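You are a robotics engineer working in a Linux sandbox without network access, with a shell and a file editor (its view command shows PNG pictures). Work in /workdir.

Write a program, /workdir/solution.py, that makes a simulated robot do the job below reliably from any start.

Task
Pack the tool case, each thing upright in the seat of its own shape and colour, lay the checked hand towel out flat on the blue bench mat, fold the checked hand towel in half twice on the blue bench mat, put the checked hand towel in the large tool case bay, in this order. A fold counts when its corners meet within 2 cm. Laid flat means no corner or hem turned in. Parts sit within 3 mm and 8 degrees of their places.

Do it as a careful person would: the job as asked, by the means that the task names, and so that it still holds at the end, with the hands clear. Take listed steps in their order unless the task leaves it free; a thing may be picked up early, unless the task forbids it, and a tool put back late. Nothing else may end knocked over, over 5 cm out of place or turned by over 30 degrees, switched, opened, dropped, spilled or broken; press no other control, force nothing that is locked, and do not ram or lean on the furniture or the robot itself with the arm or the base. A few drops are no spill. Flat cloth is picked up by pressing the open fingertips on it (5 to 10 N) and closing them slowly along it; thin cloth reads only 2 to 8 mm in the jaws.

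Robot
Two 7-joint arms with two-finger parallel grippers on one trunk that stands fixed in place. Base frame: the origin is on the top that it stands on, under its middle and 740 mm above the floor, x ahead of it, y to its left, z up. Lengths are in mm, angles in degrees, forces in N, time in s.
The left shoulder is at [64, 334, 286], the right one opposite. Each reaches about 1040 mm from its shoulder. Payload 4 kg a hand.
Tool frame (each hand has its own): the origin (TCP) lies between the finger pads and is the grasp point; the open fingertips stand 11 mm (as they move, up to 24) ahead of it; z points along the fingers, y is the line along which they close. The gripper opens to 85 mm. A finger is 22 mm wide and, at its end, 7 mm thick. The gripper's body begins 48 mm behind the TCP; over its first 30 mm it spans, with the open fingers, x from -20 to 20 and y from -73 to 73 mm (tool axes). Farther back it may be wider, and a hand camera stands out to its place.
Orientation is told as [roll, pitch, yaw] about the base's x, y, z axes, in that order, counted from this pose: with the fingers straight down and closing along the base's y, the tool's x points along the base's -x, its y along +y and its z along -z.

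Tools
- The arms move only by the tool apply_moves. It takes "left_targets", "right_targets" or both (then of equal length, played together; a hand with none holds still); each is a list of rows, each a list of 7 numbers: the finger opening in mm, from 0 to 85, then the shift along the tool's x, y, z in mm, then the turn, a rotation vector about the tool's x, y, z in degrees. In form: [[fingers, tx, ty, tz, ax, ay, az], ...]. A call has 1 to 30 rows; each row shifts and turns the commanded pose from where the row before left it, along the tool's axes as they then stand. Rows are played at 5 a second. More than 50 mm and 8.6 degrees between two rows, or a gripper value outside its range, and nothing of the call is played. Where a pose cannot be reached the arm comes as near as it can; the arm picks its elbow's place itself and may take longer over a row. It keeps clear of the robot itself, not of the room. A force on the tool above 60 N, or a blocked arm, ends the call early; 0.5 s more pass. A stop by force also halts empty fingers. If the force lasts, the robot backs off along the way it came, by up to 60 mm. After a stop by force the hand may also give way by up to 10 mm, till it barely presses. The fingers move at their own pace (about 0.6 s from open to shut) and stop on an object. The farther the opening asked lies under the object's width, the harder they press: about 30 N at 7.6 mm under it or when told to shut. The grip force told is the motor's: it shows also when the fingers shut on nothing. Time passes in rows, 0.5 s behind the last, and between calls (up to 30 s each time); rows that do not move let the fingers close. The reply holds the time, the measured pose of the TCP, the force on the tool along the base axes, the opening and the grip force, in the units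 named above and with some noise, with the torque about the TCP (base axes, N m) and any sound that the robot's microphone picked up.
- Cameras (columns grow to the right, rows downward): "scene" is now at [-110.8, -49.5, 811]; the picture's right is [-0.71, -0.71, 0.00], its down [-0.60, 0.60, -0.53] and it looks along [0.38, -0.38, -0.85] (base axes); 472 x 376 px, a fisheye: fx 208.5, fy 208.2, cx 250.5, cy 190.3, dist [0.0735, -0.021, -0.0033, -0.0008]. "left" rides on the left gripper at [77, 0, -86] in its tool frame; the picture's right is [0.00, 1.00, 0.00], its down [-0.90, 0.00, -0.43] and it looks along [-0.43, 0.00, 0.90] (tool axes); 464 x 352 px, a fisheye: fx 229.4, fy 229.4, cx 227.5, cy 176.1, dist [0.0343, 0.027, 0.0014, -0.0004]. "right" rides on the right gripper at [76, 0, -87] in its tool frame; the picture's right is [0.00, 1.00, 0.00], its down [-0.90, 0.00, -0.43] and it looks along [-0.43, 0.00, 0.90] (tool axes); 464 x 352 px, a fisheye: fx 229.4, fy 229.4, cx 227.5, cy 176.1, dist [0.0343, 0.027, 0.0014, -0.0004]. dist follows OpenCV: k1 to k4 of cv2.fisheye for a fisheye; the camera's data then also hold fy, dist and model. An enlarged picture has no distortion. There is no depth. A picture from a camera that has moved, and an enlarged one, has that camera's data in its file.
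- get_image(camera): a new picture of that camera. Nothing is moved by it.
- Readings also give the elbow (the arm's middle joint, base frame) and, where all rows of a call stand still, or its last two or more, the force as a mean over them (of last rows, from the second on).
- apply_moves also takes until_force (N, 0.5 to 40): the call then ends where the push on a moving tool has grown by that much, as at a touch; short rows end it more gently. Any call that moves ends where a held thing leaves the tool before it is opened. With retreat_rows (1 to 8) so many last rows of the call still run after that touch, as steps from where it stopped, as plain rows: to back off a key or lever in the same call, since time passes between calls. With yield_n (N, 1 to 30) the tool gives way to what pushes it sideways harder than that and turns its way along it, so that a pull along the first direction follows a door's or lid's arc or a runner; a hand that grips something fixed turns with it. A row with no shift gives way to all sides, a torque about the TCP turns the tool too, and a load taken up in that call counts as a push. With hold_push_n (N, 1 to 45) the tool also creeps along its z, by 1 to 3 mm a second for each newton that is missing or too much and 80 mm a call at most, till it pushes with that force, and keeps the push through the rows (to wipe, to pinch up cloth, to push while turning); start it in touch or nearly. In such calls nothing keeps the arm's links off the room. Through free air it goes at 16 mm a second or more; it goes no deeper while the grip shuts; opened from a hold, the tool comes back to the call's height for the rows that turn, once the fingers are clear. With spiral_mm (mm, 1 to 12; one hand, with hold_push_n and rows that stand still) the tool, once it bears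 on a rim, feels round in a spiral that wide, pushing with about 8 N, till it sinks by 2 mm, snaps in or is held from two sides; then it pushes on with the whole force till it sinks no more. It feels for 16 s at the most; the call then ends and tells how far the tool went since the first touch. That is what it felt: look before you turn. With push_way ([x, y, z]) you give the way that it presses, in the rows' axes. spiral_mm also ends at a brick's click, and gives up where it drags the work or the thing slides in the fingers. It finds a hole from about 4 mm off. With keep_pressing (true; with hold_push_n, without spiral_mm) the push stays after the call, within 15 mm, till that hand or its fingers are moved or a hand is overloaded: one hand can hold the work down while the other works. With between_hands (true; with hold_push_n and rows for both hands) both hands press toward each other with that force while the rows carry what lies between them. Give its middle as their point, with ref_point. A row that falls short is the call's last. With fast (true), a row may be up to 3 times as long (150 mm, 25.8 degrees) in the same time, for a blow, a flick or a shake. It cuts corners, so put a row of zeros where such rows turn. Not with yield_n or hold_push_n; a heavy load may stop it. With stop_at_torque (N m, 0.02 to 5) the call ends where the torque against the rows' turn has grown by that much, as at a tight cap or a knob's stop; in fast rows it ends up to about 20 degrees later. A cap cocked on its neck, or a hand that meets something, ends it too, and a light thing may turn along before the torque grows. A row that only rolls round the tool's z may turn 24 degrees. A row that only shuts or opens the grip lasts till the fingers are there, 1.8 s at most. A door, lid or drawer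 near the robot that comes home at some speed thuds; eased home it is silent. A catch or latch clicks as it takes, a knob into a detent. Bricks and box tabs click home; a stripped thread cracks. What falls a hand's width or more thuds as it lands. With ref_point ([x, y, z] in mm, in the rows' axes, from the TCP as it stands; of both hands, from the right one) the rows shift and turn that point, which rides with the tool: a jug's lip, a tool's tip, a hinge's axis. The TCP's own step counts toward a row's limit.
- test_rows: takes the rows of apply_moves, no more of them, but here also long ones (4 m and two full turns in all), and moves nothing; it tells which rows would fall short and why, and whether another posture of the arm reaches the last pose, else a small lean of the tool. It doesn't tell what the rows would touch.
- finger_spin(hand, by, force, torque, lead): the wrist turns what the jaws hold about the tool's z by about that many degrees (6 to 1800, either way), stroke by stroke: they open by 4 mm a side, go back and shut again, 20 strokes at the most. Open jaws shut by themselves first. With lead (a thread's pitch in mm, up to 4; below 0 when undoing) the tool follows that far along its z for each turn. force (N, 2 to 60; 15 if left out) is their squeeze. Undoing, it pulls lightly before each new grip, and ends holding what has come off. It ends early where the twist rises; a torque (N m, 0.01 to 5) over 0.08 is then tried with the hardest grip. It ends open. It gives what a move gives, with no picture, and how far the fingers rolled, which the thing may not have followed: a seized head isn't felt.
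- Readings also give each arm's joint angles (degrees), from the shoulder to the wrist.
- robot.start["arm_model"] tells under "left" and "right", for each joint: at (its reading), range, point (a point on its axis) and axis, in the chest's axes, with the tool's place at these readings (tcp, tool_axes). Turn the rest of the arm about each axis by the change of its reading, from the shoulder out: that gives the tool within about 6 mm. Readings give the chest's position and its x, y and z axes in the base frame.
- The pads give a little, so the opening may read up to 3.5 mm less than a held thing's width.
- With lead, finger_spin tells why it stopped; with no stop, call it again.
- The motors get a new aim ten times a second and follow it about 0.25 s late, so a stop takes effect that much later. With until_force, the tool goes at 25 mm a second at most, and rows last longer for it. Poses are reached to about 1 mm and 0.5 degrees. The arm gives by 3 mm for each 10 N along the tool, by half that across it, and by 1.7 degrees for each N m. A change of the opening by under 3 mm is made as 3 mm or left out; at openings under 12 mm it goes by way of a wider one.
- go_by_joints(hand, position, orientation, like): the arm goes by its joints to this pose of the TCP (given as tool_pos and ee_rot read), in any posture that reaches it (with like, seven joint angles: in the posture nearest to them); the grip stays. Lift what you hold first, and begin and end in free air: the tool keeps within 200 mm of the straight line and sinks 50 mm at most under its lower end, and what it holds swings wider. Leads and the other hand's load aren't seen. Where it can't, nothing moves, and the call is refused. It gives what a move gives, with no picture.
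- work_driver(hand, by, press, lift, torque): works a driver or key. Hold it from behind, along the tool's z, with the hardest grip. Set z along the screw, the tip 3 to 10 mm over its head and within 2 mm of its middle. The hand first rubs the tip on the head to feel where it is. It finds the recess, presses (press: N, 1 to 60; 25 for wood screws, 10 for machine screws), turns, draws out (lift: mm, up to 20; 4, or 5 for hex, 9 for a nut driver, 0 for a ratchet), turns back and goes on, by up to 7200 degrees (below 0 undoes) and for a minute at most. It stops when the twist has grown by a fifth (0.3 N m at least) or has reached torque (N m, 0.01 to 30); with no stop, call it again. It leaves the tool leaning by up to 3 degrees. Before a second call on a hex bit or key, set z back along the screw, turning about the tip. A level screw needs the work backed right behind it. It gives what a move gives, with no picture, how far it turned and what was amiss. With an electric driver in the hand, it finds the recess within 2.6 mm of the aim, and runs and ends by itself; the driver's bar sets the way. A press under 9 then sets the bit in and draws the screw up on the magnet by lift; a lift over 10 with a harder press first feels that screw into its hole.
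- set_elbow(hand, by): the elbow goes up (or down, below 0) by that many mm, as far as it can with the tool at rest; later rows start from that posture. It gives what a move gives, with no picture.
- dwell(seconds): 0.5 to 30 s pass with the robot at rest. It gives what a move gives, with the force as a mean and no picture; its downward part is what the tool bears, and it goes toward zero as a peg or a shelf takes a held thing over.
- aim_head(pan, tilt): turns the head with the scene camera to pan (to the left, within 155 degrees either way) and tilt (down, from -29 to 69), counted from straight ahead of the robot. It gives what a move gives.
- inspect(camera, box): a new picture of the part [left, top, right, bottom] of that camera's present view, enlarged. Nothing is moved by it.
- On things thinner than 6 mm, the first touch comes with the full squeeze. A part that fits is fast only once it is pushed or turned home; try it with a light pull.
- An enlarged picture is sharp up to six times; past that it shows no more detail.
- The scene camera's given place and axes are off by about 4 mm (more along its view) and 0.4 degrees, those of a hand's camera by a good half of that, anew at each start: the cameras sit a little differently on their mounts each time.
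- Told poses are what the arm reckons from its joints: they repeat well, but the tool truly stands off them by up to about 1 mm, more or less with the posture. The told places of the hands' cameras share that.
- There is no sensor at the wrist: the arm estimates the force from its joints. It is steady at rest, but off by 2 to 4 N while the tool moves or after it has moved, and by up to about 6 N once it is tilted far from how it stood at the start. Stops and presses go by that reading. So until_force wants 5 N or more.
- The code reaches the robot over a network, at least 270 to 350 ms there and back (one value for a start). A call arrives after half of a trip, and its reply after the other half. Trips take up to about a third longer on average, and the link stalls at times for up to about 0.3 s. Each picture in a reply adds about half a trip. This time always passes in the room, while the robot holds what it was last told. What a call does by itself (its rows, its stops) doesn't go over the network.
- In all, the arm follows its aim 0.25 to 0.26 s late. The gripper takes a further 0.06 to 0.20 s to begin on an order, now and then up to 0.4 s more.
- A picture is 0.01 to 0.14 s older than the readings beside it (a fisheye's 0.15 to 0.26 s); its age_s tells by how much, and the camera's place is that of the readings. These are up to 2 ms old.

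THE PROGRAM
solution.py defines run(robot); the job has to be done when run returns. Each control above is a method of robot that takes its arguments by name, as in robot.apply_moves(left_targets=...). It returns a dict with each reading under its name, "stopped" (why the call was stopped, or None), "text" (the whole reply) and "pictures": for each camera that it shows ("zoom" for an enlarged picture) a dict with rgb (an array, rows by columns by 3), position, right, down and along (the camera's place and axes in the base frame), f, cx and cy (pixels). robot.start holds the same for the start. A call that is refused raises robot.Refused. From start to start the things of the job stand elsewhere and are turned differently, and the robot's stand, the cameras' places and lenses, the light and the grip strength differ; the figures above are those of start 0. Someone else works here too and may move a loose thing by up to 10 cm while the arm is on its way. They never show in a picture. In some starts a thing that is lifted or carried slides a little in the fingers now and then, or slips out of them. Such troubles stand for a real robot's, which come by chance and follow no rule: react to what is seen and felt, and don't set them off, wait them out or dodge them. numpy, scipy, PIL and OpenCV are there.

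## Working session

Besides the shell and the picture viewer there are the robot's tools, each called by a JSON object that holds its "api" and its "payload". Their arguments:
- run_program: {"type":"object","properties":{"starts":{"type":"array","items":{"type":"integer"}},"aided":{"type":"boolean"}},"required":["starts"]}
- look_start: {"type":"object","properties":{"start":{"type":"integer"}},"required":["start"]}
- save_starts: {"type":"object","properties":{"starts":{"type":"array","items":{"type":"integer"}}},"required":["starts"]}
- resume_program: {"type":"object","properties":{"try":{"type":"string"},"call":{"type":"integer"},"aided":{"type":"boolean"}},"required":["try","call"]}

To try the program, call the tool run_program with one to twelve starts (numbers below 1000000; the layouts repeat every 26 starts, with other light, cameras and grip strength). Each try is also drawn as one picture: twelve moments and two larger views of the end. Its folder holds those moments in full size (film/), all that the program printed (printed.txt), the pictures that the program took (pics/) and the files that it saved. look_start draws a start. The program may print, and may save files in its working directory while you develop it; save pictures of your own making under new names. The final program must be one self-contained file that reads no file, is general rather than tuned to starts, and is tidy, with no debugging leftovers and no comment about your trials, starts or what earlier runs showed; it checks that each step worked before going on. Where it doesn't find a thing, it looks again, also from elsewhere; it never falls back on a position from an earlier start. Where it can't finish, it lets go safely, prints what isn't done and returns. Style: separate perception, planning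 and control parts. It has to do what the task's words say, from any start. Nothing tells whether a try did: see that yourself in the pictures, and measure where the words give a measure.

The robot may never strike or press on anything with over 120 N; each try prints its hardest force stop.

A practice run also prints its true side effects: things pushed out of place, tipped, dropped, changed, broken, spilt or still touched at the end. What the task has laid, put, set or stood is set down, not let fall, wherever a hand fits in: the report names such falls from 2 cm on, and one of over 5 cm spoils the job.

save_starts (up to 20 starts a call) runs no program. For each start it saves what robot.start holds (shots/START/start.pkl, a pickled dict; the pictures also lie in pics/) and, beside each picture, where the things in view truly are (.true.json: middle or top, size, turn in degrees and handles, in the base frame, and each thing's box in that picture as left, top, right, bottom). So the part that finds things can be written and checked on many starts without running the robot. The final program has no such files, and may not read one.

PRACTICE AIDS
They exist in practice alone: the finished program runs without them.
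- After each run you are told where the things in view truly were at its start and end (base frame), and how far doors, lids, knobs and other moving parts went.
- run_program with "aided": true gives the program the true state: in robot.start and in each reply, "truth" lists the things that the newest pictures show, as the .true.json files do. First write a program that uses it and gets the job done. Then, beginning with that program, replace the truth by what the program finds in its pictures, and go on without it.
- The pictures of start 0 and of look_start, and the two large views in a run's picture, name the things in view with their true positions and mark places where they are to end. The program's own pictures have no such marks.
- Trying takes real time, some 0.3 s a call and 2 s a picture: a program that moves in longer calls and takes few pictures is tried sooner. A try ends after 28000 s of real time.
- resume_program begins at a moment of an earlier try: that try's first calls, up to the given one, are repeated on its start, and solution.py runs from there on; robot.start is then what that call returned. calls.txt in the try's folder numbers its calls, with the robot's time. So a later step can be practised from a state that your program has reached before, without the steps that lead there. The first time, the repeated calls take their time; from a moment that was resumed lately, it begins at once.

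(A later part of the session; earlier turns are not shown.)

```bash
cd /workdir; ls -R runs/006_start0; cut -c1-900 runs/006_start0/printed.txt | head -120; cat runs/006_start0/calls.txt | cut -c1-200
```

```text
runs/006_start0:
calls.txt
film
film.png
pics
printed.txt
solution.py

runs/006_start0/film:
00_0s.png
01_0s.png
02_6s.png
03_6s.png
04_6s.png
05_13s.png
06_13s.png
07_14s.png
08_14s.png
09_14s.png
10_15s.png
11_15s.png

runs/006_start0/pics:
000_left.json
000_left.png
000_right.json
000_right.png
000_scene.json
000_scene.png
003_zoom.json
003_zoom.png
007_zoom.json
007_zoom.png
010_zoom.json
010_zoom.png
014_zoom.json
014_zoom.png
015_scene.json
015_scene.png
016_zoom.json
016_zoom.png
/workdir/runs/006_start0 ['.link', 'solution.py', 'printed.txt', 'pics'] 3.13.15 (main, Aug  5 2026, 12:25:43) [GCC 15.3.0] ['Refused', 'start']
['shots', 'solution.py', 'dev', 'view', 'pics', 'start0', 'runs']
TEST {'stopped': None, 'text': 'every row is in reach', 'every row is in reach': '', 'truth': [{'name': 'solder reel', 'centre': [179.0, -442.0, 15.0], 'size': [28.0, 28.0, 30.0], 'yaw': -141.0, 'tilt': 0, 'foot_top_z': [0.0, 30.0]}, {'name': 'signal finder', 'centre': [254.0, -512.0, 17.0], 'size': [82.0, 52.0, 34.0], 'yaw': 32.0, 'tilt': 0, 'foot_top_z': [0.0, 34.0]}, {'name': 'flux tin', 'centre': [318.0, -644.0, 11.0], 'size': [38.0, 38.0, 22.0], 'yaw': -67.0, 'tilt': 0, 'foot_top_z': [0.0, 22.0]}, {'name': 'aerial splitter', 'centre': [394.0, -606.0, 14.0], 'size': [52.0, 30.0, 28.0], 'yaw': -60.0, 'tilt': 0, 'foot_top_z': [0.0, 28.0]}, {'name': 'fuse carton', 'centre': [450.0, -668.0, 12.0], 'size': [26.0, 46.0, 24.0], 'yaw': -24.0, 'tilt': 0, 'foot_top_z': [0.0, 24.0]}, {'name': 'tape roll', 'centre': [467.0, -747.0, 10.0], 'size': [50.0, 50.0, 19.0], 'yaw': -41.0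, 'tilt': 0, 'foo
11 clock: 4.0
left_tool_pos: [374.5, -37.2, 257.5]
left_ee_rot: [0.0, 0.0, 0.0]
left_contact_force: [0.1, 0.0, 0.3]
left_moment: [-0.01, 0.02, -0.02]
left_gripper_width: 85.2
left_gripper_force: 0.0
left_joint angles: [41.9, 26.7, -11.6, 81.6, 5.5, 72.2, 126.0]
left_elbow: [202.9, 209.1, 662.1]
right_tool_pos: [640.2, -639.4, 199.8]
right_ee_rot: [0.0, 0.0, -44.9]
right_contact_force: [0.9, -0.3, 0.5]
right_moment: [0.11, 0.18, 0.04]
right_gripper_width: 85.2
right_gripper_force: 0.1
right_joint angles: [-9.9, 64.8, 75.4, 40.3, -62.8, 100.2, -175.5]
right_elbow: [435.9, -405.9, 459.0]
right joints allow a turn about the tool's z of: [0.0, -360.0]
chest position: [0.0, -0.2, 285.8]
chest axes: [[1.0, 0.0001, 0.0], [-0.0001, 1.0, 0.0], [0.0, 0.0, 1.0]]
head pan, tilt: [-45.2, 57.8] [] ['stopped', 'text', 'clock', 'left_tool_pos', 'left_ee_rot', 'left_contact_force', 'left_moment', 'left_gripper_width', 'left_gripper_force', 'left_joint angles', 'left_elbow', 'right_tool_pos', 'right_ee_rot', 'right_contact_force', 'right_moment', 'right_gripper_width', 'right_gripper_force', 'right_joint angles', 'right_elbow', "right joints allow a turn about the tool's z of", 'chest position', 'chest axes', 'head pan, tilt', 'truth', 'pictures'] 2.0673844814300537
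1.88 times; it has an f, cx and cy of its own {'position': array([ 585.3, -585.9,  286.1]), 'right': array([7.056e-01, 7.086e-01, 1.000e-04]), 'down': array([ 0.6396, -0.637 ,  0.4301]), 'along': array([ 0.3049, -0.3035, -0.9027]), 'f': 431.5, 'cx': 220.0, 'cy': 419.6, 'age_s': 0.187, 'rgb': (464, 464, 3)} 0.9377732276916504
TEST {'stopped': None, 'text': 'every row is in reach', 'every row is in reach': '', 'truth': [{'name': 'solder reel', 'centre': [179.0, -442.0, 15.0], 'size': [28.0, 28.0, 30.0], 'yaw': -141.0, 'tilt': 0, 'foot_top_z': [0.0, 30.0]}, {'name': 'signal finder', 'centre': [254.0, -512.0, 17.0], 'size': [82.0, 52.0, 34.0], 'yaw': 32.0, 'tilt': 0, 'foot_top_z': [0.0, 34.0]}, {'name': 'flux tin', 'centre': [318.0, -644.0, 11.0], 'size': [38.0, 38.0, 22.0], 'yaw': -67.0, 'tilt': 0, 'foot_top_z': [0.0, 22.0]}, {'name': 'aerial splitter', 'centre': [394.0, -606.0, 14.0], 'size': [52.0, 30.0, 28.0], 'yaw': -60.0, 'tilt': 0, 'foot_top_z': [0.0, 28.0]}, {'name': 'fuse carton', 'centre': [450.0, -668.0, 12.0], 'size': [26.0, 46.0, 24.0], 'yaw': -24.0, 'tilt': 0, 'foot_top_z': [0.0, 24.0]}, {'name': 'tape roll', 'centre': [467.0, -747.0, 10.0], 'size': [50.0, 50.0, 19.0], 'yaw': -41.0, 'tilt': 0, 'foo
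2 clock: 6.0
left_tool_pos: [374.5, -37.2, 257.7]
left_ee_rot: [0.0, 0.0, 0.0]
left_contact_force: [0.0, 0.0, 0.2]
left_moment: [-0.01, 0.01, -0.02]
left_gripper_width: 85.2
left_gripper_force: 0.0
left_joint angles: [41.9, 26.7, -11.6, 81.7, 5.5, 72.2, 126.0]
left_elbow: [202.9, 209.1, 662.1]
right_tool_pos: [659.4, -660.4, 120.1]
right_ee_rot: [0.0, 0.2, -44.9]
right_contact_force: [0.4, 2.9, 0.3]
right_moment: [-0.3, 0.17, 0.04]
right_gripper_width: 85.2
right_gripper_force: 0.2
right_joint angles: [-12.0, 74.0, 81.1, 37.7, -73.3, 97.5, -175.5]
right_elbow: [454.9, -425.0, 396.0]
right joints allow a turn about the tool's z of: [0.0, -360.0]
chest position: [0.0, -0.2, 285.8]
chest axes: [[1.0, 0.0, 0.0], [0.0, 1.0, 0.0], [0.0, 0.0, 1.0]]
head pan, tilt: [-45.2, 57.8] [] ['stopped', 'text', 'clock', 'left_tool_pos', 'left_ee_rot', 'left_contact_force', 'left_moment', 'left_gripper_width', 'left_gripper_force', 'left_joint angles', 'left_elbow', 'right_tool_pos', 'right_ee_rot', 'right_contact_force', 'right_moment', 'right_gripper_width', 'right_gripper_force', 'right_joint angles', 'right_elbow', "right joints allow a turn about the tool's z of", 'chest position', 'chest axes', 'head pan, tilt', 'truth', 'pictures'] 0.8078081607818604
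0.93 times; it has an f, cx and cy of its own {'position': array([ 604.8, -606.3,  206. ]), 'right': array([7.060e-01, 7.082e-01, 4.000e-04]), 'down': array([ 0.6395, -0.6378,  0.4292]), 'along': array([ 0.3043, -0.3028, -0.9032]), 'f': 212.7, 'cx': 226.9, 'cy': 310.3, 'age_s': 0.174, 'rgb': (464, 464, 3)} 3.22058367729187
TEST {'stopped': None, 'text': 'every row is in reach', 'every row is in reach': '', 'truth': [{'name': 'solder reel', 'centre': [179.0, -442.0, 15.0], 'size': [28.0, 28.0, 30.0], 'yaw': -141.0, 'tilt': 0, 'foot_top_z': [0.0, 30.0]}, {'name': 'signal finder', 'centre': [254.0, -512.0, 17.0], 'size': [82.0, 52.0, 34.0], 'yaw': 32.0, 'tilt': 0, 'foot_top_z': [0.0, 34.0]}, {'name': 'flux tin', 'centre': [318.0, -644.0, 11.0], 'size': [38.0, 38.0, 22.0], 'yaw': -67.0, 'tilt': 0, 'foot_top_z': [0.0, 22.0]}, {'name': 'aerial splitter', 'centre': [394.0, -606.0, 14.0], 'size': [52.0, 30.0, 28.0], 'yaw': -60.0, 'tilt': 0, 'foot_top_z': [0.0, 28.0]}, {'name': 'fuse carton', 'centre': [450.0, -668.0, 12.0], 'size': [26.0, 46.0, 24.0], 'yaw': -24.0, 'tilt': 0, 'foot_top_z': [0.0, 24.0]}, {'name': 'tape roll', 'centre': [467.0, -747.0, 10.0], 'size': [50.0, 50.0, 19.0], 'yaw': -41.0, 'tilt': 0, 'foo
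4 clock: 8.4
left_tool_pos: [374.5, -37.3, 257.5]
left_ee_rot: [0.0, 0.0, 0.0]
left_contact_force: [0.0, -0.1, 0.3]
left_moment: [0.0, 0.01, -0.02]
left_gripper_width: 85.2
left_gripper_force: 0.0
left_joint angles: [41.9, 26.7, -11.6, 81.6, 5.5, 72.3, 126.0]
left_elbow: [203.8, 208.9, 662.2]
right_tool_pos: [499.7, -719.4, 150.0]
right_ee_rot: [0.3, -0.1, -44.9]
right_contact_force: [3.4, 2.2, 0.3]
right_moment: [-0.4, 0.48, 0.1]
right_gripper_width: 85.2
right_gripper_force: 0.0
right_joint angles: [-10.4, 67.1, 85.7, 69.9, -67.3, 94.0, -144.7]
right_elbow: [442.1, -410.9, 443.9]
right joints allow a turn about the tool's z of: [30.0, -360.0]
chest position: [0.0, -0.2, 285.8]
chest axes: [[1.0, 0.0, 0.0], [0.0, 1.0, 0.0], [0.0, 0.0, 1.0]]
head pan, tilt: [-45.2, 57.8] [] ['stopped', 'text', 'clock', 'left_tool_pos', 'left_ee_rot', 'left_contact_force', 'left_moment', 'left_gripper_width', 'left_gripper_force', 'left_joint angles', 'left_elbow', 'right_tool_pos', 'right_ee_rot', 'right_contact_force', 'right_moment', 'right_gripper_width', 'right_gripper_force', 'right_joint angles', 'right_elbow', "right joints allow a turn about the tool's z of", 'chest position', 'chest axes', 'head pan, tilt', 'truth', 'pictures'] 3.5155272483825684
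TEST {'stopped': None, 'text': 'every row is in reach', 'every row is in reach': '', 'truth': [{'name': 'solder reel', 'centre': [179.0, -442.0, 15.0], 'size': [28.0, 28.0, 30.0], 'yaw': -141.0, 'tilt': 0, 'foot_top_z': [0.0, 30.0]}, {'name': 'signal finder', 'centre': [254.0, -512.0, 17.0], 'size': [82.0, 52.0, 34.0], 'yaw': 32.0, 'tilt': 0, 'foot_top_z': [0.0, 34.0]}, {'name': 'flux tin', 'centre': [318.0, -644.0, 11.0], 'size': [38.0, 38.0, 22.0], 'yaw': -67.0, 'tilt': 0, 'foot_top_z': [0.0, 22.0]}, {'name': 'aerial splitter', 'centre': [394.0, -606.0, 14.0], 'size': [52.0, 30.0, 28.0], 'yaw': -60.0, 'tilt': 0, 'foot_top_z': [0.0, 28.0]}, {'name': 'fuse carton', 'centre': [450.0, -668.0, 12.0], 'size': [26.0, 46.0, 24.0], 'yaw': -24.0, 'tilt': 0, 'foot_top_z': [0.0, 24.0]}, {'name': 'tape roll', 'centre': [467.0, -747.0, 10.0], 'size': [50.0, 50.0, 19.0], 'yaw': -41.0, 'tilt': 0, 'foo
11 clock: 12.9
left_tool_pos: [374.6, -37.0, 257.5]
left_ee_rot: [0.0, 0.0, 0.0]
left_contact_force: [0.1, -0.1, 0.2]
left_moment: [0.0, 0.02, -0.02]
left_gripper_width: 85.2
left_gripper_force: 0.0
left_joint angles: [41.8, 26.7, -11.6, 81.6, 5.5, 72.2, 126.0]
left_elbow: [203.8, 208.9, 662.2]
right_tool_pos: [661.7, -269.5, 197.0]
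right_ee_rot: [-0.4, 0.0, -0.1]
right_contact_force: [-0.5, 1.0, 0.8]
right_moment: [-0.11, 0.03, 0.04]
right_gripper_width: 85.2
right_gripper_force: 0.0
right_joint angles: [33.0, 60.8, 77.9, 60.2, -58.6, 94.6, -154.7]
right_elbow: [376.0, -136.8, 485.0]
right joints allow a turn about the tool's z of: [20.0, -360.0]
chest position: [0.0, -0.2, 285.8]
chest axes: [[1.0, 0.0001, 0.0], [-0.0001, 1.0, 0.0], [0.0, 0.0, 1.0]]
head pan, tilt: [-45.2, 57.8] [] ['stopped', 'text', 'clock', 'left_tool_pos', 'left_ee_rot', 'left_contact_force', 'left_moment', 'left_gripper_width', 'left_gripper_force', 'left_joint angles', 'left_elbow', 'right_tool_pos', 'right_ee_rot', 'right_contact_force', 'right_moment', 'right_gripper_width', 'right_gripper_force', 'right_joint angles', 'right_elbow', "right joints allow a turn about the tool's z of", 'chest position', 'chest axes', 'head pan, tilt', 'truth', 'pictures'] 1.8699419498443604
taken
2.55 times; it has an f, cx and cy of its own {'position': array([-110.8,  -49.4,  811. ]), 'right': array([-0.709 , -0.7052,  0.    ]), 'down': array([-0.5967,  0.5998, -0.5331]), 'along': array([ 0.3759, -0.3779, -0.8461]), 'f': 531.4, 'cx': 361.8, 'cy': 269.2, 'age_s': 0.23, 'rgb': (472, 472, 3)} 17.188551664352417
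[{'name': 'solder reel', 'centre': [179.0, -442.0, 15.0], 'size': [28.0, 28.0, 30.0], 'yaw': -141.0, 'tilt': 0, 'foot_top_z': [0.0, 30.0]}, {'name': 'signal finder', 'centre': [254.0, -512.0, 17.0], 'size': [82.0, 52.0, 34.0], 'yaw': 32.0, 'tilt': 0, 'foot_top_z': [0.0, 34.0]}, {'name': 'flux tin', 'centre': [318.0, -644.0, 11.0], 'size': [38.0, 38.0, 22.0], 'yaw': -67.0, 'tilt': 0, 'foot_top_z': [0.0, 22.0]}, {'name': 'aerial splitter', 'centre': [394.0, -606.0, 14.0], 'size': [52.0, 30.0, 28.0], 'yaw': -60.0, 'tilt': 0, 'foot_top_z': [0.0, 28.0]}, {'name': 'fuse carton', 'centre': [450.0, -668.0, 12.0], 'size': [26.0, 46.0, 24.0], 'yaw': -24.0, 'tilt': 0, 'foot_top_z': [0.0, 24.0]}, {'name': 'tape roll', 'centre': [467.0, -747.0, 10.0], 'size': [50.0, 50.0, 19.0], 'yaw': -41.0, 'tilt': 0, 'foot_top_z': [0.0, 19.0]}, {'name': 'meter battery', 'centre': [501.0, -810.0, 9.0], 'size': [46.
1 0.2 s test_rows
2 4.0 s apply_moves
3 4.3 s inspect
4 4.8 s test_rows
5 6.0 s apply_moves
6 6.3 s inspect
7 6.8 s test_rows
8 8.4 s apply_moves
9 8.8 s inspect
10 9.2 s test_rows
11 12.9 s apply_moves
12 13.2 s inspect
13 13.8 s get_image
14 14.3 s inspect
```

View /workdir/runs/006_start0/film.png

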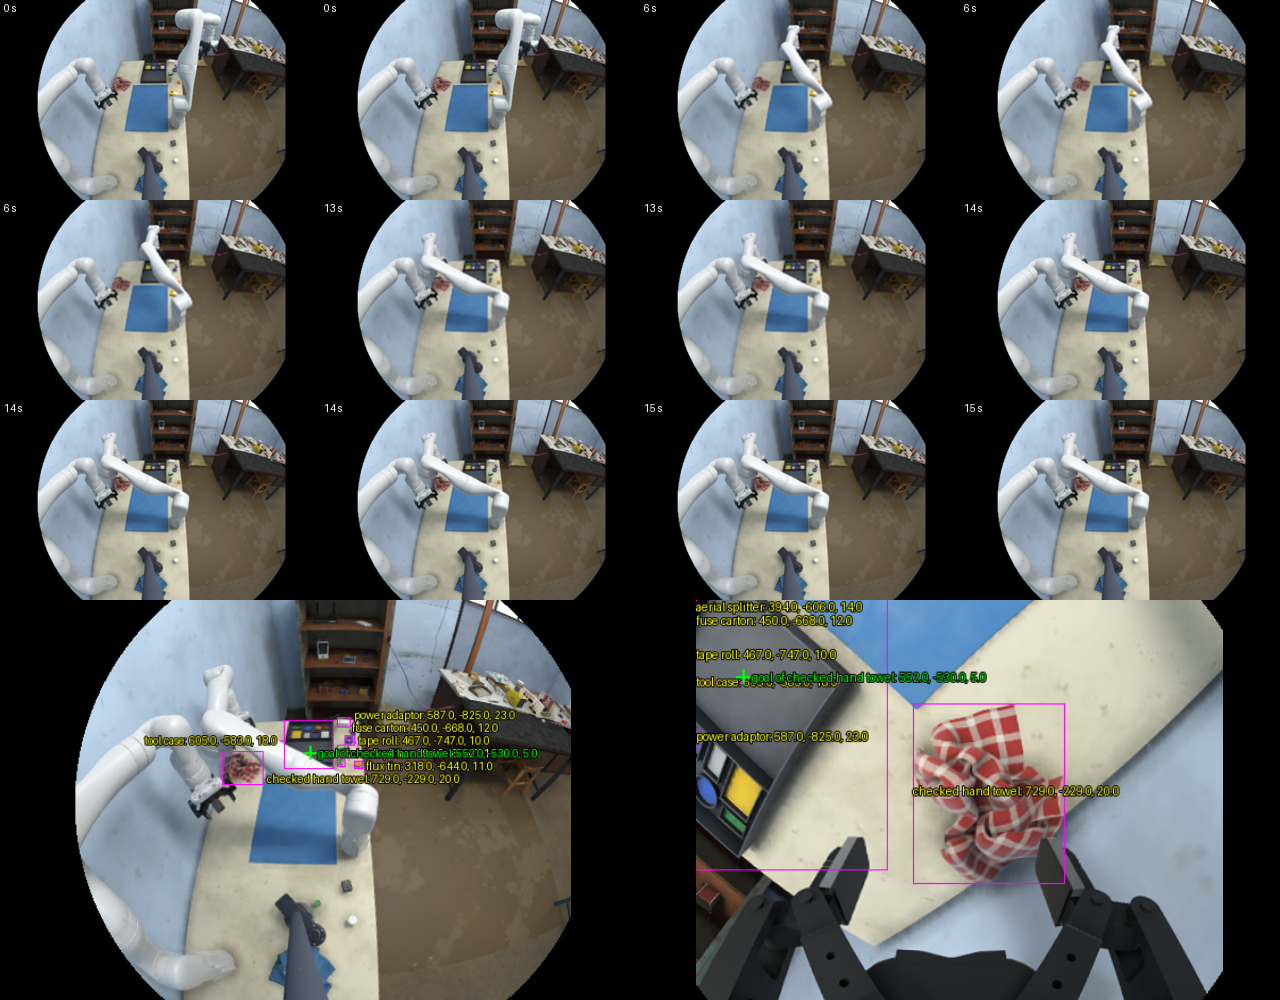

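```bash
cd /workdir; cat > dev/mont.py <<'E'
import sys,cv2,numpy as np
def mont(files,out,cols=3,size=600):
    ims=[]
    for f in files:
        im=cv2.imread(f) if isinstance(f,str) else f
        s=size/max(im.shape[:2]); im=cv2.resize(im,None,fx=s,fy=s,interpolation=cv2.INTER_AREA if s<1 else cv2.INTER_CUBIC)
        if isinstance(f,str): cv2.putText(im,f.split('/')[-1][:-4],(4,16),0,0.55,(0,255,255),1,cv2.LINE_AA)
        ims.append(im)
    H=max(i.shape[0] for i in ims); W=max(i.shape[1] for i in ims)
    ims=[cv2.copyMakeBorder(i,0,H-i.shape[0],0,W-i.shape[1],0) for i in ims]
    cols=min(cols,len(ims))
    while len(ims)%cols: ims.append(np.zeros_like(ims[0]))
    cv2.imwrite(out,np.vstack([np.hstack(ims[i:i+cols]) for i in range(0,len(ims),cols)]))
if __name__=='__main__':
    mont(sys.argv[3:],'/workdir/view/a.png',int(sys.argv[1]),int(sys.argv[2]))
E
python3 dev/mont.py 3 600 runs/006_start0/pics/*zoom.png
```

```text
(no output)
```

View /workdir/view/a.png

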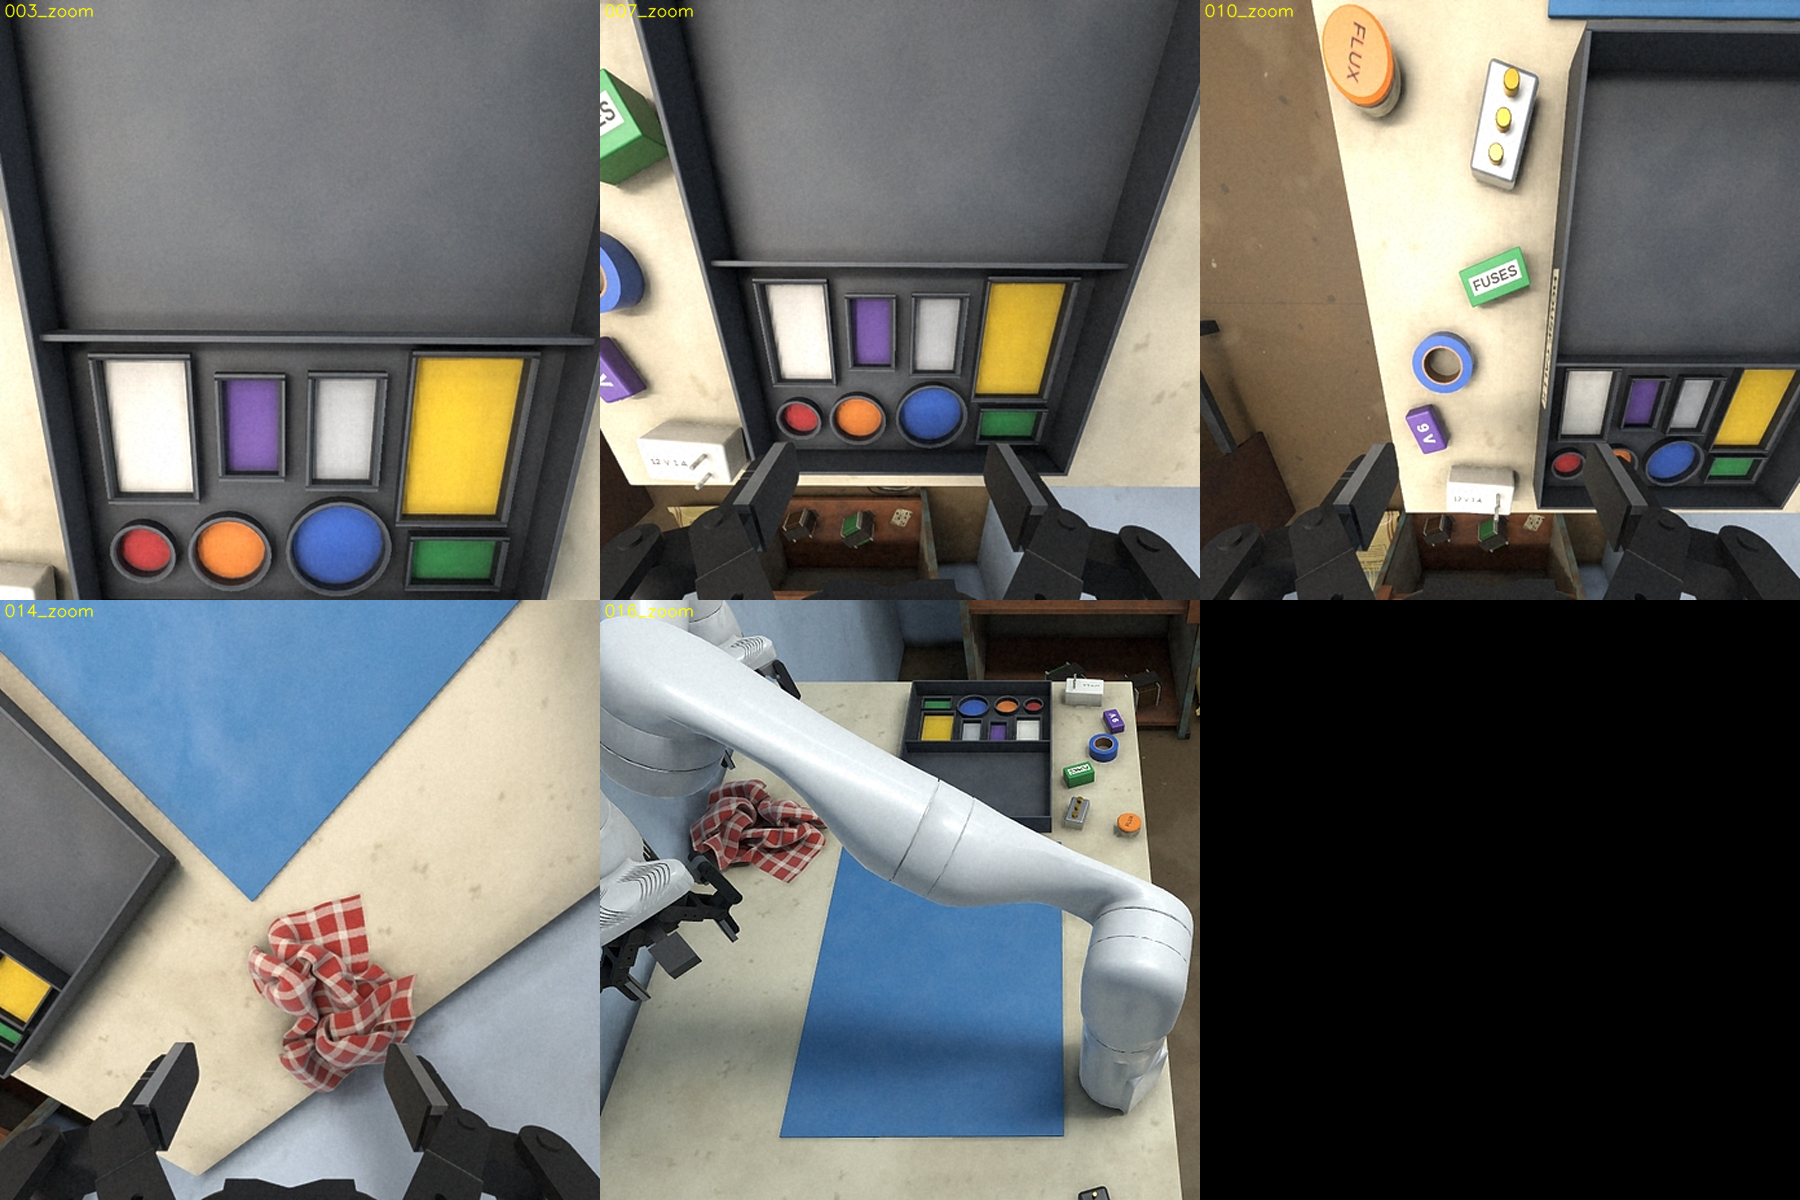

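```bash
cd /workdir; pip list 2>/dev/null | head -40; which gcc g++ cc; cat > dev/util.py <<'E'
import json, cv2, numpy as np, pickle, glob
S=np.sqrt(.5)
B=np.array([[S,S,0],[-S,S,0],[0,0,1]])   # columns u,v,z in base
def load(path):
    path=path.replace('.png','')
    d=json.load(open(path+'.json')); d={k:(np.array(v) if isinstance(v,list) else v) for k,v in d.items()}
    d['rgb']=cv2.imread(path+'.png')[:,:,::-1].copy(); return d
def project(p,P):
    d=np.asarray(P,float)-p['position']
    x,y,z=d@p['right'],d@p['down'],d@p['along']
    if p.get('model')=='fisheye':
        r=np.hypot(x,y)+1e-9; t=np.arctan2(r,z); k=p['dist']
        td=t*(1+k[0]*t**2+k[1]*t**4+k[2]*t**6+k[3]*t**8)
        return np.stack([p['cx']+p['f']*td*x/r,p['cy']+p['fy']*td*y/r],-1)
    z=np.where(z>1e-3,z,1e-3)
    return np.stack([p['cx']+p['f']*x/z,p['cy']+p['f']*y/z],-1)
def ortho(p,u0,u1,v0,v1,z,res=1.0):
    U,V=np.meshgrid(np.arange(u0,u1,res),np.arange(v1,v0,-res))
    P=np.stack([U,V,np.full_like(U,z,dtype=float)],-1)@B.T
    q=project(p,P).astype(np.float32)
    return cv2.remap(p['rgb'],q[...,0],q[...,1],cv2.INTER_CUBIC)
def grid(im,u0,u1,v0,v1,res,step):
    im=im.copy()
    for u in np.arange(np.ceil(u0/step)*step,u1,step):
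        x=int(round((u-u0)/res)); im[::3,min(x,im.shape[1]-1)]=(0,255,255); cv2.putText(im,str(int(u)),(x+2,12),0,.4,(0,255,0),1)
    for v in np.arange(np.ceil(v0/step)*step,v1,step):
        y=int(round((v1-v)/res)); im[min(y,im.shape[0]-1),::3]=(0,255,255); cv2.putText(im,str(int(v)),(2,y-2),0,.4,(0,255,0),1)
    return im
E
python3 - <<'E'
import sys; sys.path.insert(0,'/workdir/dev')
from util import *
p=load('/workdir/runs/006_start0/pics/003_zoom')
a=grid(ortho(p,830,1020,-125,155,5,.25),830,1020,-125,155,.25,20)
p=load('/workdir/runs/006_start0/pics/007_zoom')
b=grid(ortho(p,830,1020,-125,155,5,.25),830,1020,-125,155,.25,20)
cv2.imwrite('/workdir/view/a.png',np.hstack([a,b])[:,:,::-1])
p=load('/workdir/shots/19/pics/000_scene')
a=grid(ortho(p,-400,1200,-400,600,0,1.),-400,1200,-400,600,1.,100)
cv2.imwrite('/workdir/view/b.png',a[:,:,::-1])
E
```

```text
which: no gcc in (/usr/local/sbin:/usr/local/bin:/usr/sbin:/usr/bin:/sbin:/bin)
which: no g++ in (/usr/local/sbin:/usr/local/bin:/usr/sbin:/usr/bin:/sbin:/bin)
which: no cc in (/usr/local/sbin:/usr/local/bin:/usr/sbin:/usr/bin:/sbin:/bin)
```

View /workdir/view/a.png

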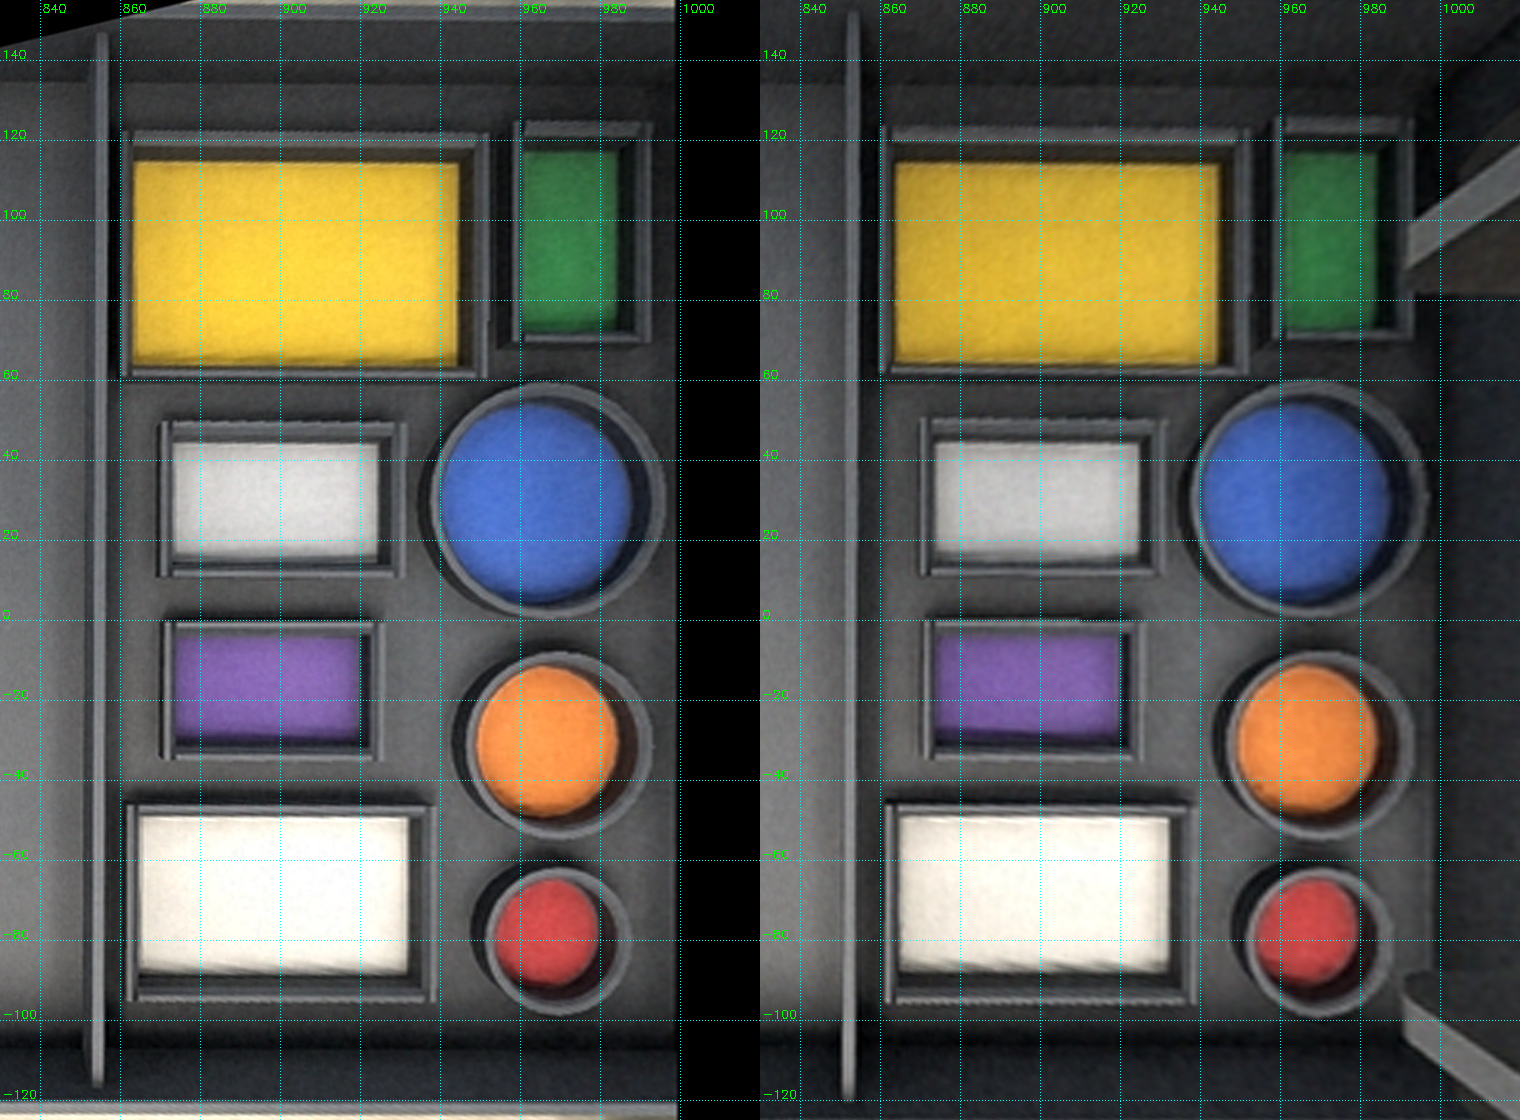

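View /workdir/view/b.png

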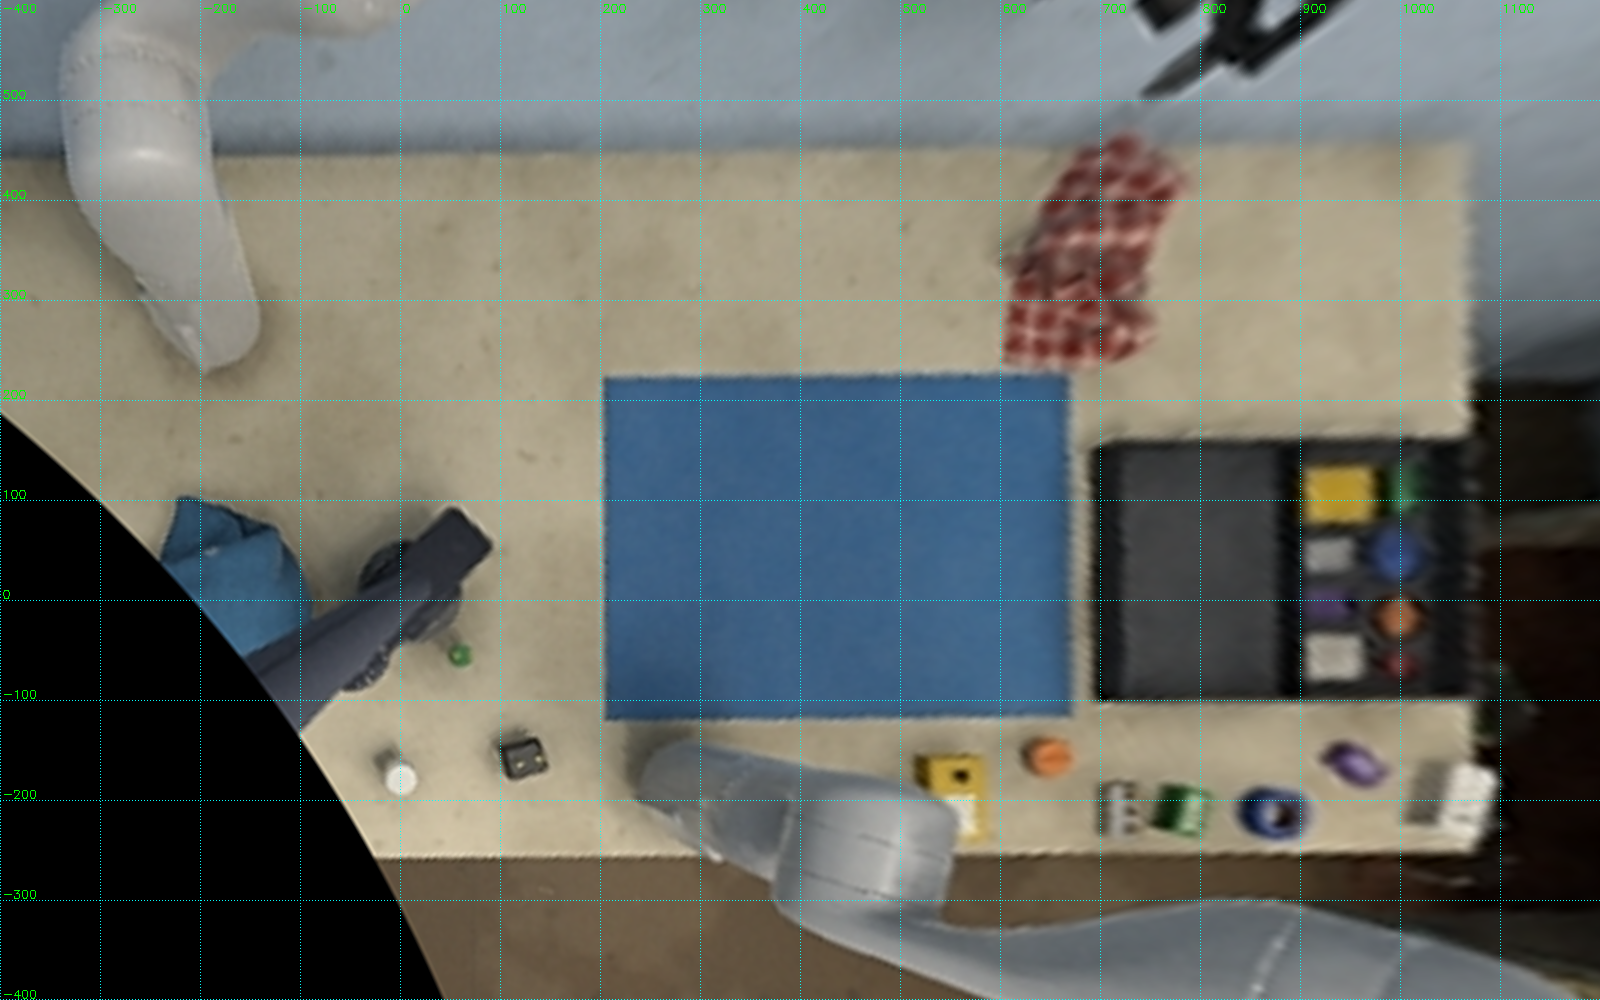

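```bash
cd /workdir; cat > dev/xlib.py <<'E'
import numpy as np, time, cv2, json, pickle
from scipy.spatial.transform import Rotation as Rot
S=np.sqrt(.5)
B=np.array([[S,S,0],[-S,S,0],[0,0,1]])
R0=np.diag([-1.,1,-1])
BASE={'left':np.array([60,330,0])@B,'right':np.array([60,-330,0])@B}
def axes(q):
    return Rot.from_rotvec([q[5],-q[4],0],degrees=True).as_matrix()@Rot.from_euler('z',q[3],degrees=True).as_matrix()@R0
def Q(u,v,z,psi,lu=0,lv=0,g=85): return np.array([u,v,z,psi,lu,lv,g],float)
def f0(a): return np.round(np.array(a,float),1).tolist()
class X:
    def __init__(s,robot):
        s.r=robot; s.st=robot.start; s.cmd={}; s.t0=time.time()
        for h in ('left','right'): s.cmd[h]=s.meas(h); s.cmd[h][6]=s.st[h+'_gripper_width'] if s.st[h+'_gripper_force']<3 else 0; s.cmd[h][6]=min(85,max(0,s.cmd[h][6]))
    def pose(s,h):
        return np.array(s.st[h+'_tool_pos'])@B, B.T@Rot.from_euler('xyz',s.st[h+'_ee_rot'],degrees=True).as_matrix()@R0
    def meas(s,h):
        p,R=s.pose(h); z=R[:,2]; t=np.degrees(np.arccos(np.clip(-z[2],-1,1))); l=z[:2]/max(np.linalg.norm(z[:2]),1e-9)*t
        M=Rot.from_rotvec([l[1],-l[0],0],degrees=True).as_matrix().T@R@R0
        psi=np.degrees(np.arctan2(M[1,0],M[0,0]))
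        if h in s.cmd: ref=s.cmd[h][3]
        else:
            w=p-310*z-BASE[h]; j7=s.st[h+'_joint angles'][6]
            ref=np.degrees(np.arctan2(w[1],w[0]))+180+(j7 if h=='right' else -j7)
        psi+=360*np.round((ref-psi)/360)
        return np.array([*p,psi,*l,s.st[h+'_gripper_width']])
    def force(s,h): return np.array(s.st[h+'_contact_force'])@B
    def rows(s,paths,step=45,turn=8,frm='meas'):
        n=len(next(iter(paths.values()))); cur={h:s.cmd[h].copy() for h in paths}; seq={h:[] for h in paths}
        steps=step if isinstance(step,(list,tuple)) else [step]*n
        for i in range(n):
            k=1
            for h in paths:
                d=paths[h][i]-cur[h]
                k=max(k,np.ceil(np.linalg.norm(d[:3])/steps[i]-1e-6),np.ceil((abs(d[3])+np.linalg.norm(d[4:6]))/turn))
            for h in paths:
                for j in range(1,int(k)+1): seq[h].append(cur[h]+(paths[h][i]-cur[h])*j/k)
                cur[h]=paths[h][i].copy()
        return seq
    def enc(s,q0,seq):
        p,R=q0[:3],axes(q0); out=[]
        for q in seq:
            R1=axes(q); out.append([float(x) for x in [np.clip(q[6],0,85),*(R.T@(q[:3]-p)),*Rot.from_matrix(R.T@R1).as_rotvec(degrees=True)]]); p,R=q[:3],R1
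        return out
    def go(s,left=None,right=None,step=45,turn=8,tag='',**kw):
        paths={h:(v if isinstance(v,list) else [v]) for h,v in (('left',left),('right',right)) if v is not None}
        seq=s.rows(paths,step,turn); n=len(next(iter(seq.values())))
        for a in range(0,n,30):
            t=time.time()
            s.st=s.r.apply_moves(**{h+'_targets':s.enc(s.cmd[h],seq[h][a:a+30]) for h in seq},**kw)
            for h in seq: s.cmd[h]=seq[h][a:a+30][-1].copy()
            s.rep(tag,list(seq),t)
            if s.st['stopped'] or 'hold_push_n' in kw:
                for h in seq: g=s.cmd[h][6]; s.cmd[h]=s.meas(h); s.cmd[h][6]=g
                if s.st['stopped']: break
    def test(s,left=None,right=None):
        paths={h:(v if isinstance(v,list) else [v]) for h,v in (('left',left),('right',right)) if v is not None}
        seq=s.rows(paths,300,45)
        return s.r.test_rows(**{h+'_targets':s.enc(s.cmd[h],seq[h]) for h in seq})['text']
    def rep(s,tag,hands,t):
        extra=[l for l in s.st['text'].split('\n') if not l.startswith(('clock','left_','right_','chest','head','left joints','right joints'))]
        print(f"[{s.st['clock']:.1f} rt{time.time()-t:.1f}] {tag}",*[f"{h[0]} {f0(s.meas(h))} F{f0(s.force(h))} gf{s.st[h+'_gripper_force']} j{np.round(s.st[h+'_joint angles']).astype(int).tolist()}" for h in hands],s.st['stopped'] or '',*extra,flush=True)
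    def towel(s,r):
        for t in r.get('truth',[]):
            if t['name']=='checked hand towel':
                c=np.array(t['own_corners'])@B
                print('   towel',np.round(c).astype(int).tolist(),'mid',np.round(np.array(t['centre'])@B),'open',t['lies_open'],'top',t['top_z'],{k:v for k,v in t.items() if k not in('name','own_corners','corners','centre','lies_open','top_z','box')},flush=True); s.tw=t; s.tc=c
    def snap(s,cam='scene',box=None):
        r=s.r.inspect(camera=cam,box=box) if box else s.r.get_image(camera=cam)
        s.towel(r); return next(iter(r['pictures'].values()))
    def d(s,h,du=0,dv=0,dz=0,dpsi=0,g=None):
        q=s.cmd[h]+np.array([du,dv,dz,dpsi,0,0,0])
        if g is not None: q[6]=g
        return q
E
cat > dev/mk.sh <<'E'
#!/bin/bash
cat /workdir/dev/xlib.py - > /workdir/solution.py
E
chmod +x dev/mk.sh; dev/mk.sh <<'E'
def run(robot):
    x=X(robot); print(x.cmd)
    robot.aim_head(pan=-35,tilt=55)
    BOX=[130,60,330,260]
    x.go(left=Q(100,200,350,60),right=Q(680,300,200,90))
    x.snap('scene',BOX)
    x.go(right=Q(680,310,90,90))
    x.go(right=Q(680,310,25,90),step=10,until_force=6,tag='down')
    x.go(right=[x.d('right',g=g) for g in (70,55,40,25,10,0,0,0)],tag='close')
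    x.snap('right')
    x.go(right=[x.d('right',dz=200),Q(500,120,350,90,g=0)],step=30,tag='lift')
    x.snap('scene',BOX)
    x.go(right=Q(500,120,480,90,g=0),step=30,tag='lift')
    x.snap('scene',BOX)
    x.snap('left')
    x.snap('right')
E
```

```text
(no output)
```

{"api": "run_program", "payload": {"starts": [0], "aided": true}}

```text
start 0: the program ran to its end; ended at 30 s after 13 calls; force stops 0; side effects: kit towel is still touched; picture: runs/007_start0/film.png
truly, at the start (base frame, mm): solder reel middle [179.0, -442.0, 15.0], turned -141.0 degrees; signal finder middle [254.0, -512.0, 17.0], turned 32.0 degrees; flux tin middle [318.0, -644.0, 11.0], turned -67.0 degrees; aerial splitter middle [394.0, -606.0, 14.0], turned -60.0 degrees; fuse carton middle [450.0, -668.0, 12.0], turned -24.0 degrees; tape roll middle [467.0, -747.0, 10.0], turned -41.0 degrees; meter battery middle [501.0, -810.0, 9.0], turned -27.0 degrees; power adaptor middle [587.0, -825.0, 23.0], turned 40.0 degrees; checked hand towel middle [729.0, -229.0, 20.0], its own corners [[720.0, -305.0, 1.0], [607.0, -207.0, 2.0], [681.0, -145.0, 23.0], [842.0, -226.0, 1.0]], 26% lying open; blue bench mat top [332.0, -269.0, 3.0], turned -45.0 degrees; large tool case bay top [552.0, -530.0, 5.0], turned -45.0 degrees
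truly, at the end (base frame, mm): solder reel middle [179.0, -442.0, 15.0], turned -141.0 degrees; signal finder middle [254.0, -512.0, 17.0], turned 32.0 degrees; flux tin middle [318.0, -644.0, 11.0], turned -67.0 degrees; aerial splitter middle [394.0, -606.0, 14.0], turned -60.0 degrees; fuse carton middle [450.0, -668.0, 12.0], turned -24.0 degrees; tape roll middle [467.0, -747.0, 10.0], turned -41.0 degrees; meter battery middle [501.0, -810.0, 9.0], turned -27.0 degrees; power adaptor middle [587.0, -825.0, 23.0], turned 40.0 degrees; checked hand towel middle [459.0, -256.0, 395.0], its own corners [[444.0, -301.0, 440.0], [419.0, -282.0, 371.0], [464.0, -236.0, 211.0], [462.0, -300.0, 251.0]], 11% lying open; blue bench mat top [332.0, -269.0, 3.0], turned -45.0 degrees; large tool case bay top [552.0, -530.0, 5.0], turned -45.0 degrees; lamp starter middle [-7.0, -78.0, 17.0], turned -45.0 degrees
{'left': array([291.25728317, 238.50711729, 257.6       ,  45.        ,
         0.        ,   0.        ,  85.        ]), 'right': array([ 700.67210948, -404.67721087,  304.1       ,   45.        ,
          0.        ,    0.        ,   85.        ])}
[6.2 rt3.7]  l [100.1, 200.1, 349.9, 60.1, -0.1, -0.0, 85.2] F[0.1, 0.1, -0.2] gf0.1 j[44, -1, -15, 99, 0, 82, 106] r [680.2, 298.8, 201.1, 90.1, 0.0, -0.2, 85.2] F[-2.4, 3.3, 0.6] gf0.0 j[10, 50, 13, 48, -10, 83, -135] 
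   towel [[725, 293, 1], [576, 283, 2], [584, 379, 23], [755, 436, 1]] mid [677. 354.  20.] open 0.26 top 66.0 {}
[8.9 rt1.7]  r [680.0, 309.4, 90.2, 90.1, 0.0, -0.2, 85.2] F[0.2, 1.2, 0.8] gf0.2 j[11, 57, 13, 55, -12, 69, -135] 
[12.4 rt4.5] down r [680.1, 309.1, 25.4, 90.0, 0.0, -0.2, 85.2] F[0.1, 2.1, 0.2] gf0.1 j[11, 62, 13, 58, -13, 62, -134] 
[21.6 rt24.3] close r [680.3, 309.9, 27.0, 90.1, -0.1, 0.2, 4.8] F[-2.9, 1.1, 5.6] gf29.0 j[11, 61, 13, 58, -13, 62, -134] 
   towel [[712, 305, 1], [600, 274, 3], [592, 360, 20], [755, 436, 1]] mid [684. 351.  19.] open 0.24 top 63.0 {}
[26.3 rt15.6] lift r [499.8, 119.6, 350.1, 90.1, -0.0, 0.1, 4.5] F[-1.0, 0.6, -0.8] gf30.0 j[21, 10, 15, 88, -2, 82, -141] 
   towel [[528, 102, 310], [495, 98, 241], [505, 165, 82], [543, 123, 120]] mid [506. 146. 265.] open 0.11 top 386.0 {}
[28.6 rt6.3] lift r [500.0, 119.4, 480.6, 90.1, -0.1, 0.1, 4.5] F[0.9, -0.2, 0.6] gf30.1 j[20, 11, 16, 62, -3, 107, -141] 
   towel [[527, 101, 440], [496, 97, 371], [496, 161, 211], [537, 115, 251]] mid [506. 144. 395.] open 0.11 top 516.0 {}
   towel [[527, 101, 440], [496, 97, 371], [494, 161, 211], [539, 115, 251]] mid [506. 144. 395.] open 0.11 top 516.0 {}
   towel [[527, 101, 440], [496, 97, 371], [496, 161, 212], [539, 115, 251]] mid [506. 144. 395.] open 0.11 top 516.0 {}
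```

```bash
cd /workdir; python3 dev/mont.py 3 600 $(ls runs/007_start0/pics/*.png | tail -n +4)
```

```text
(no output)
```

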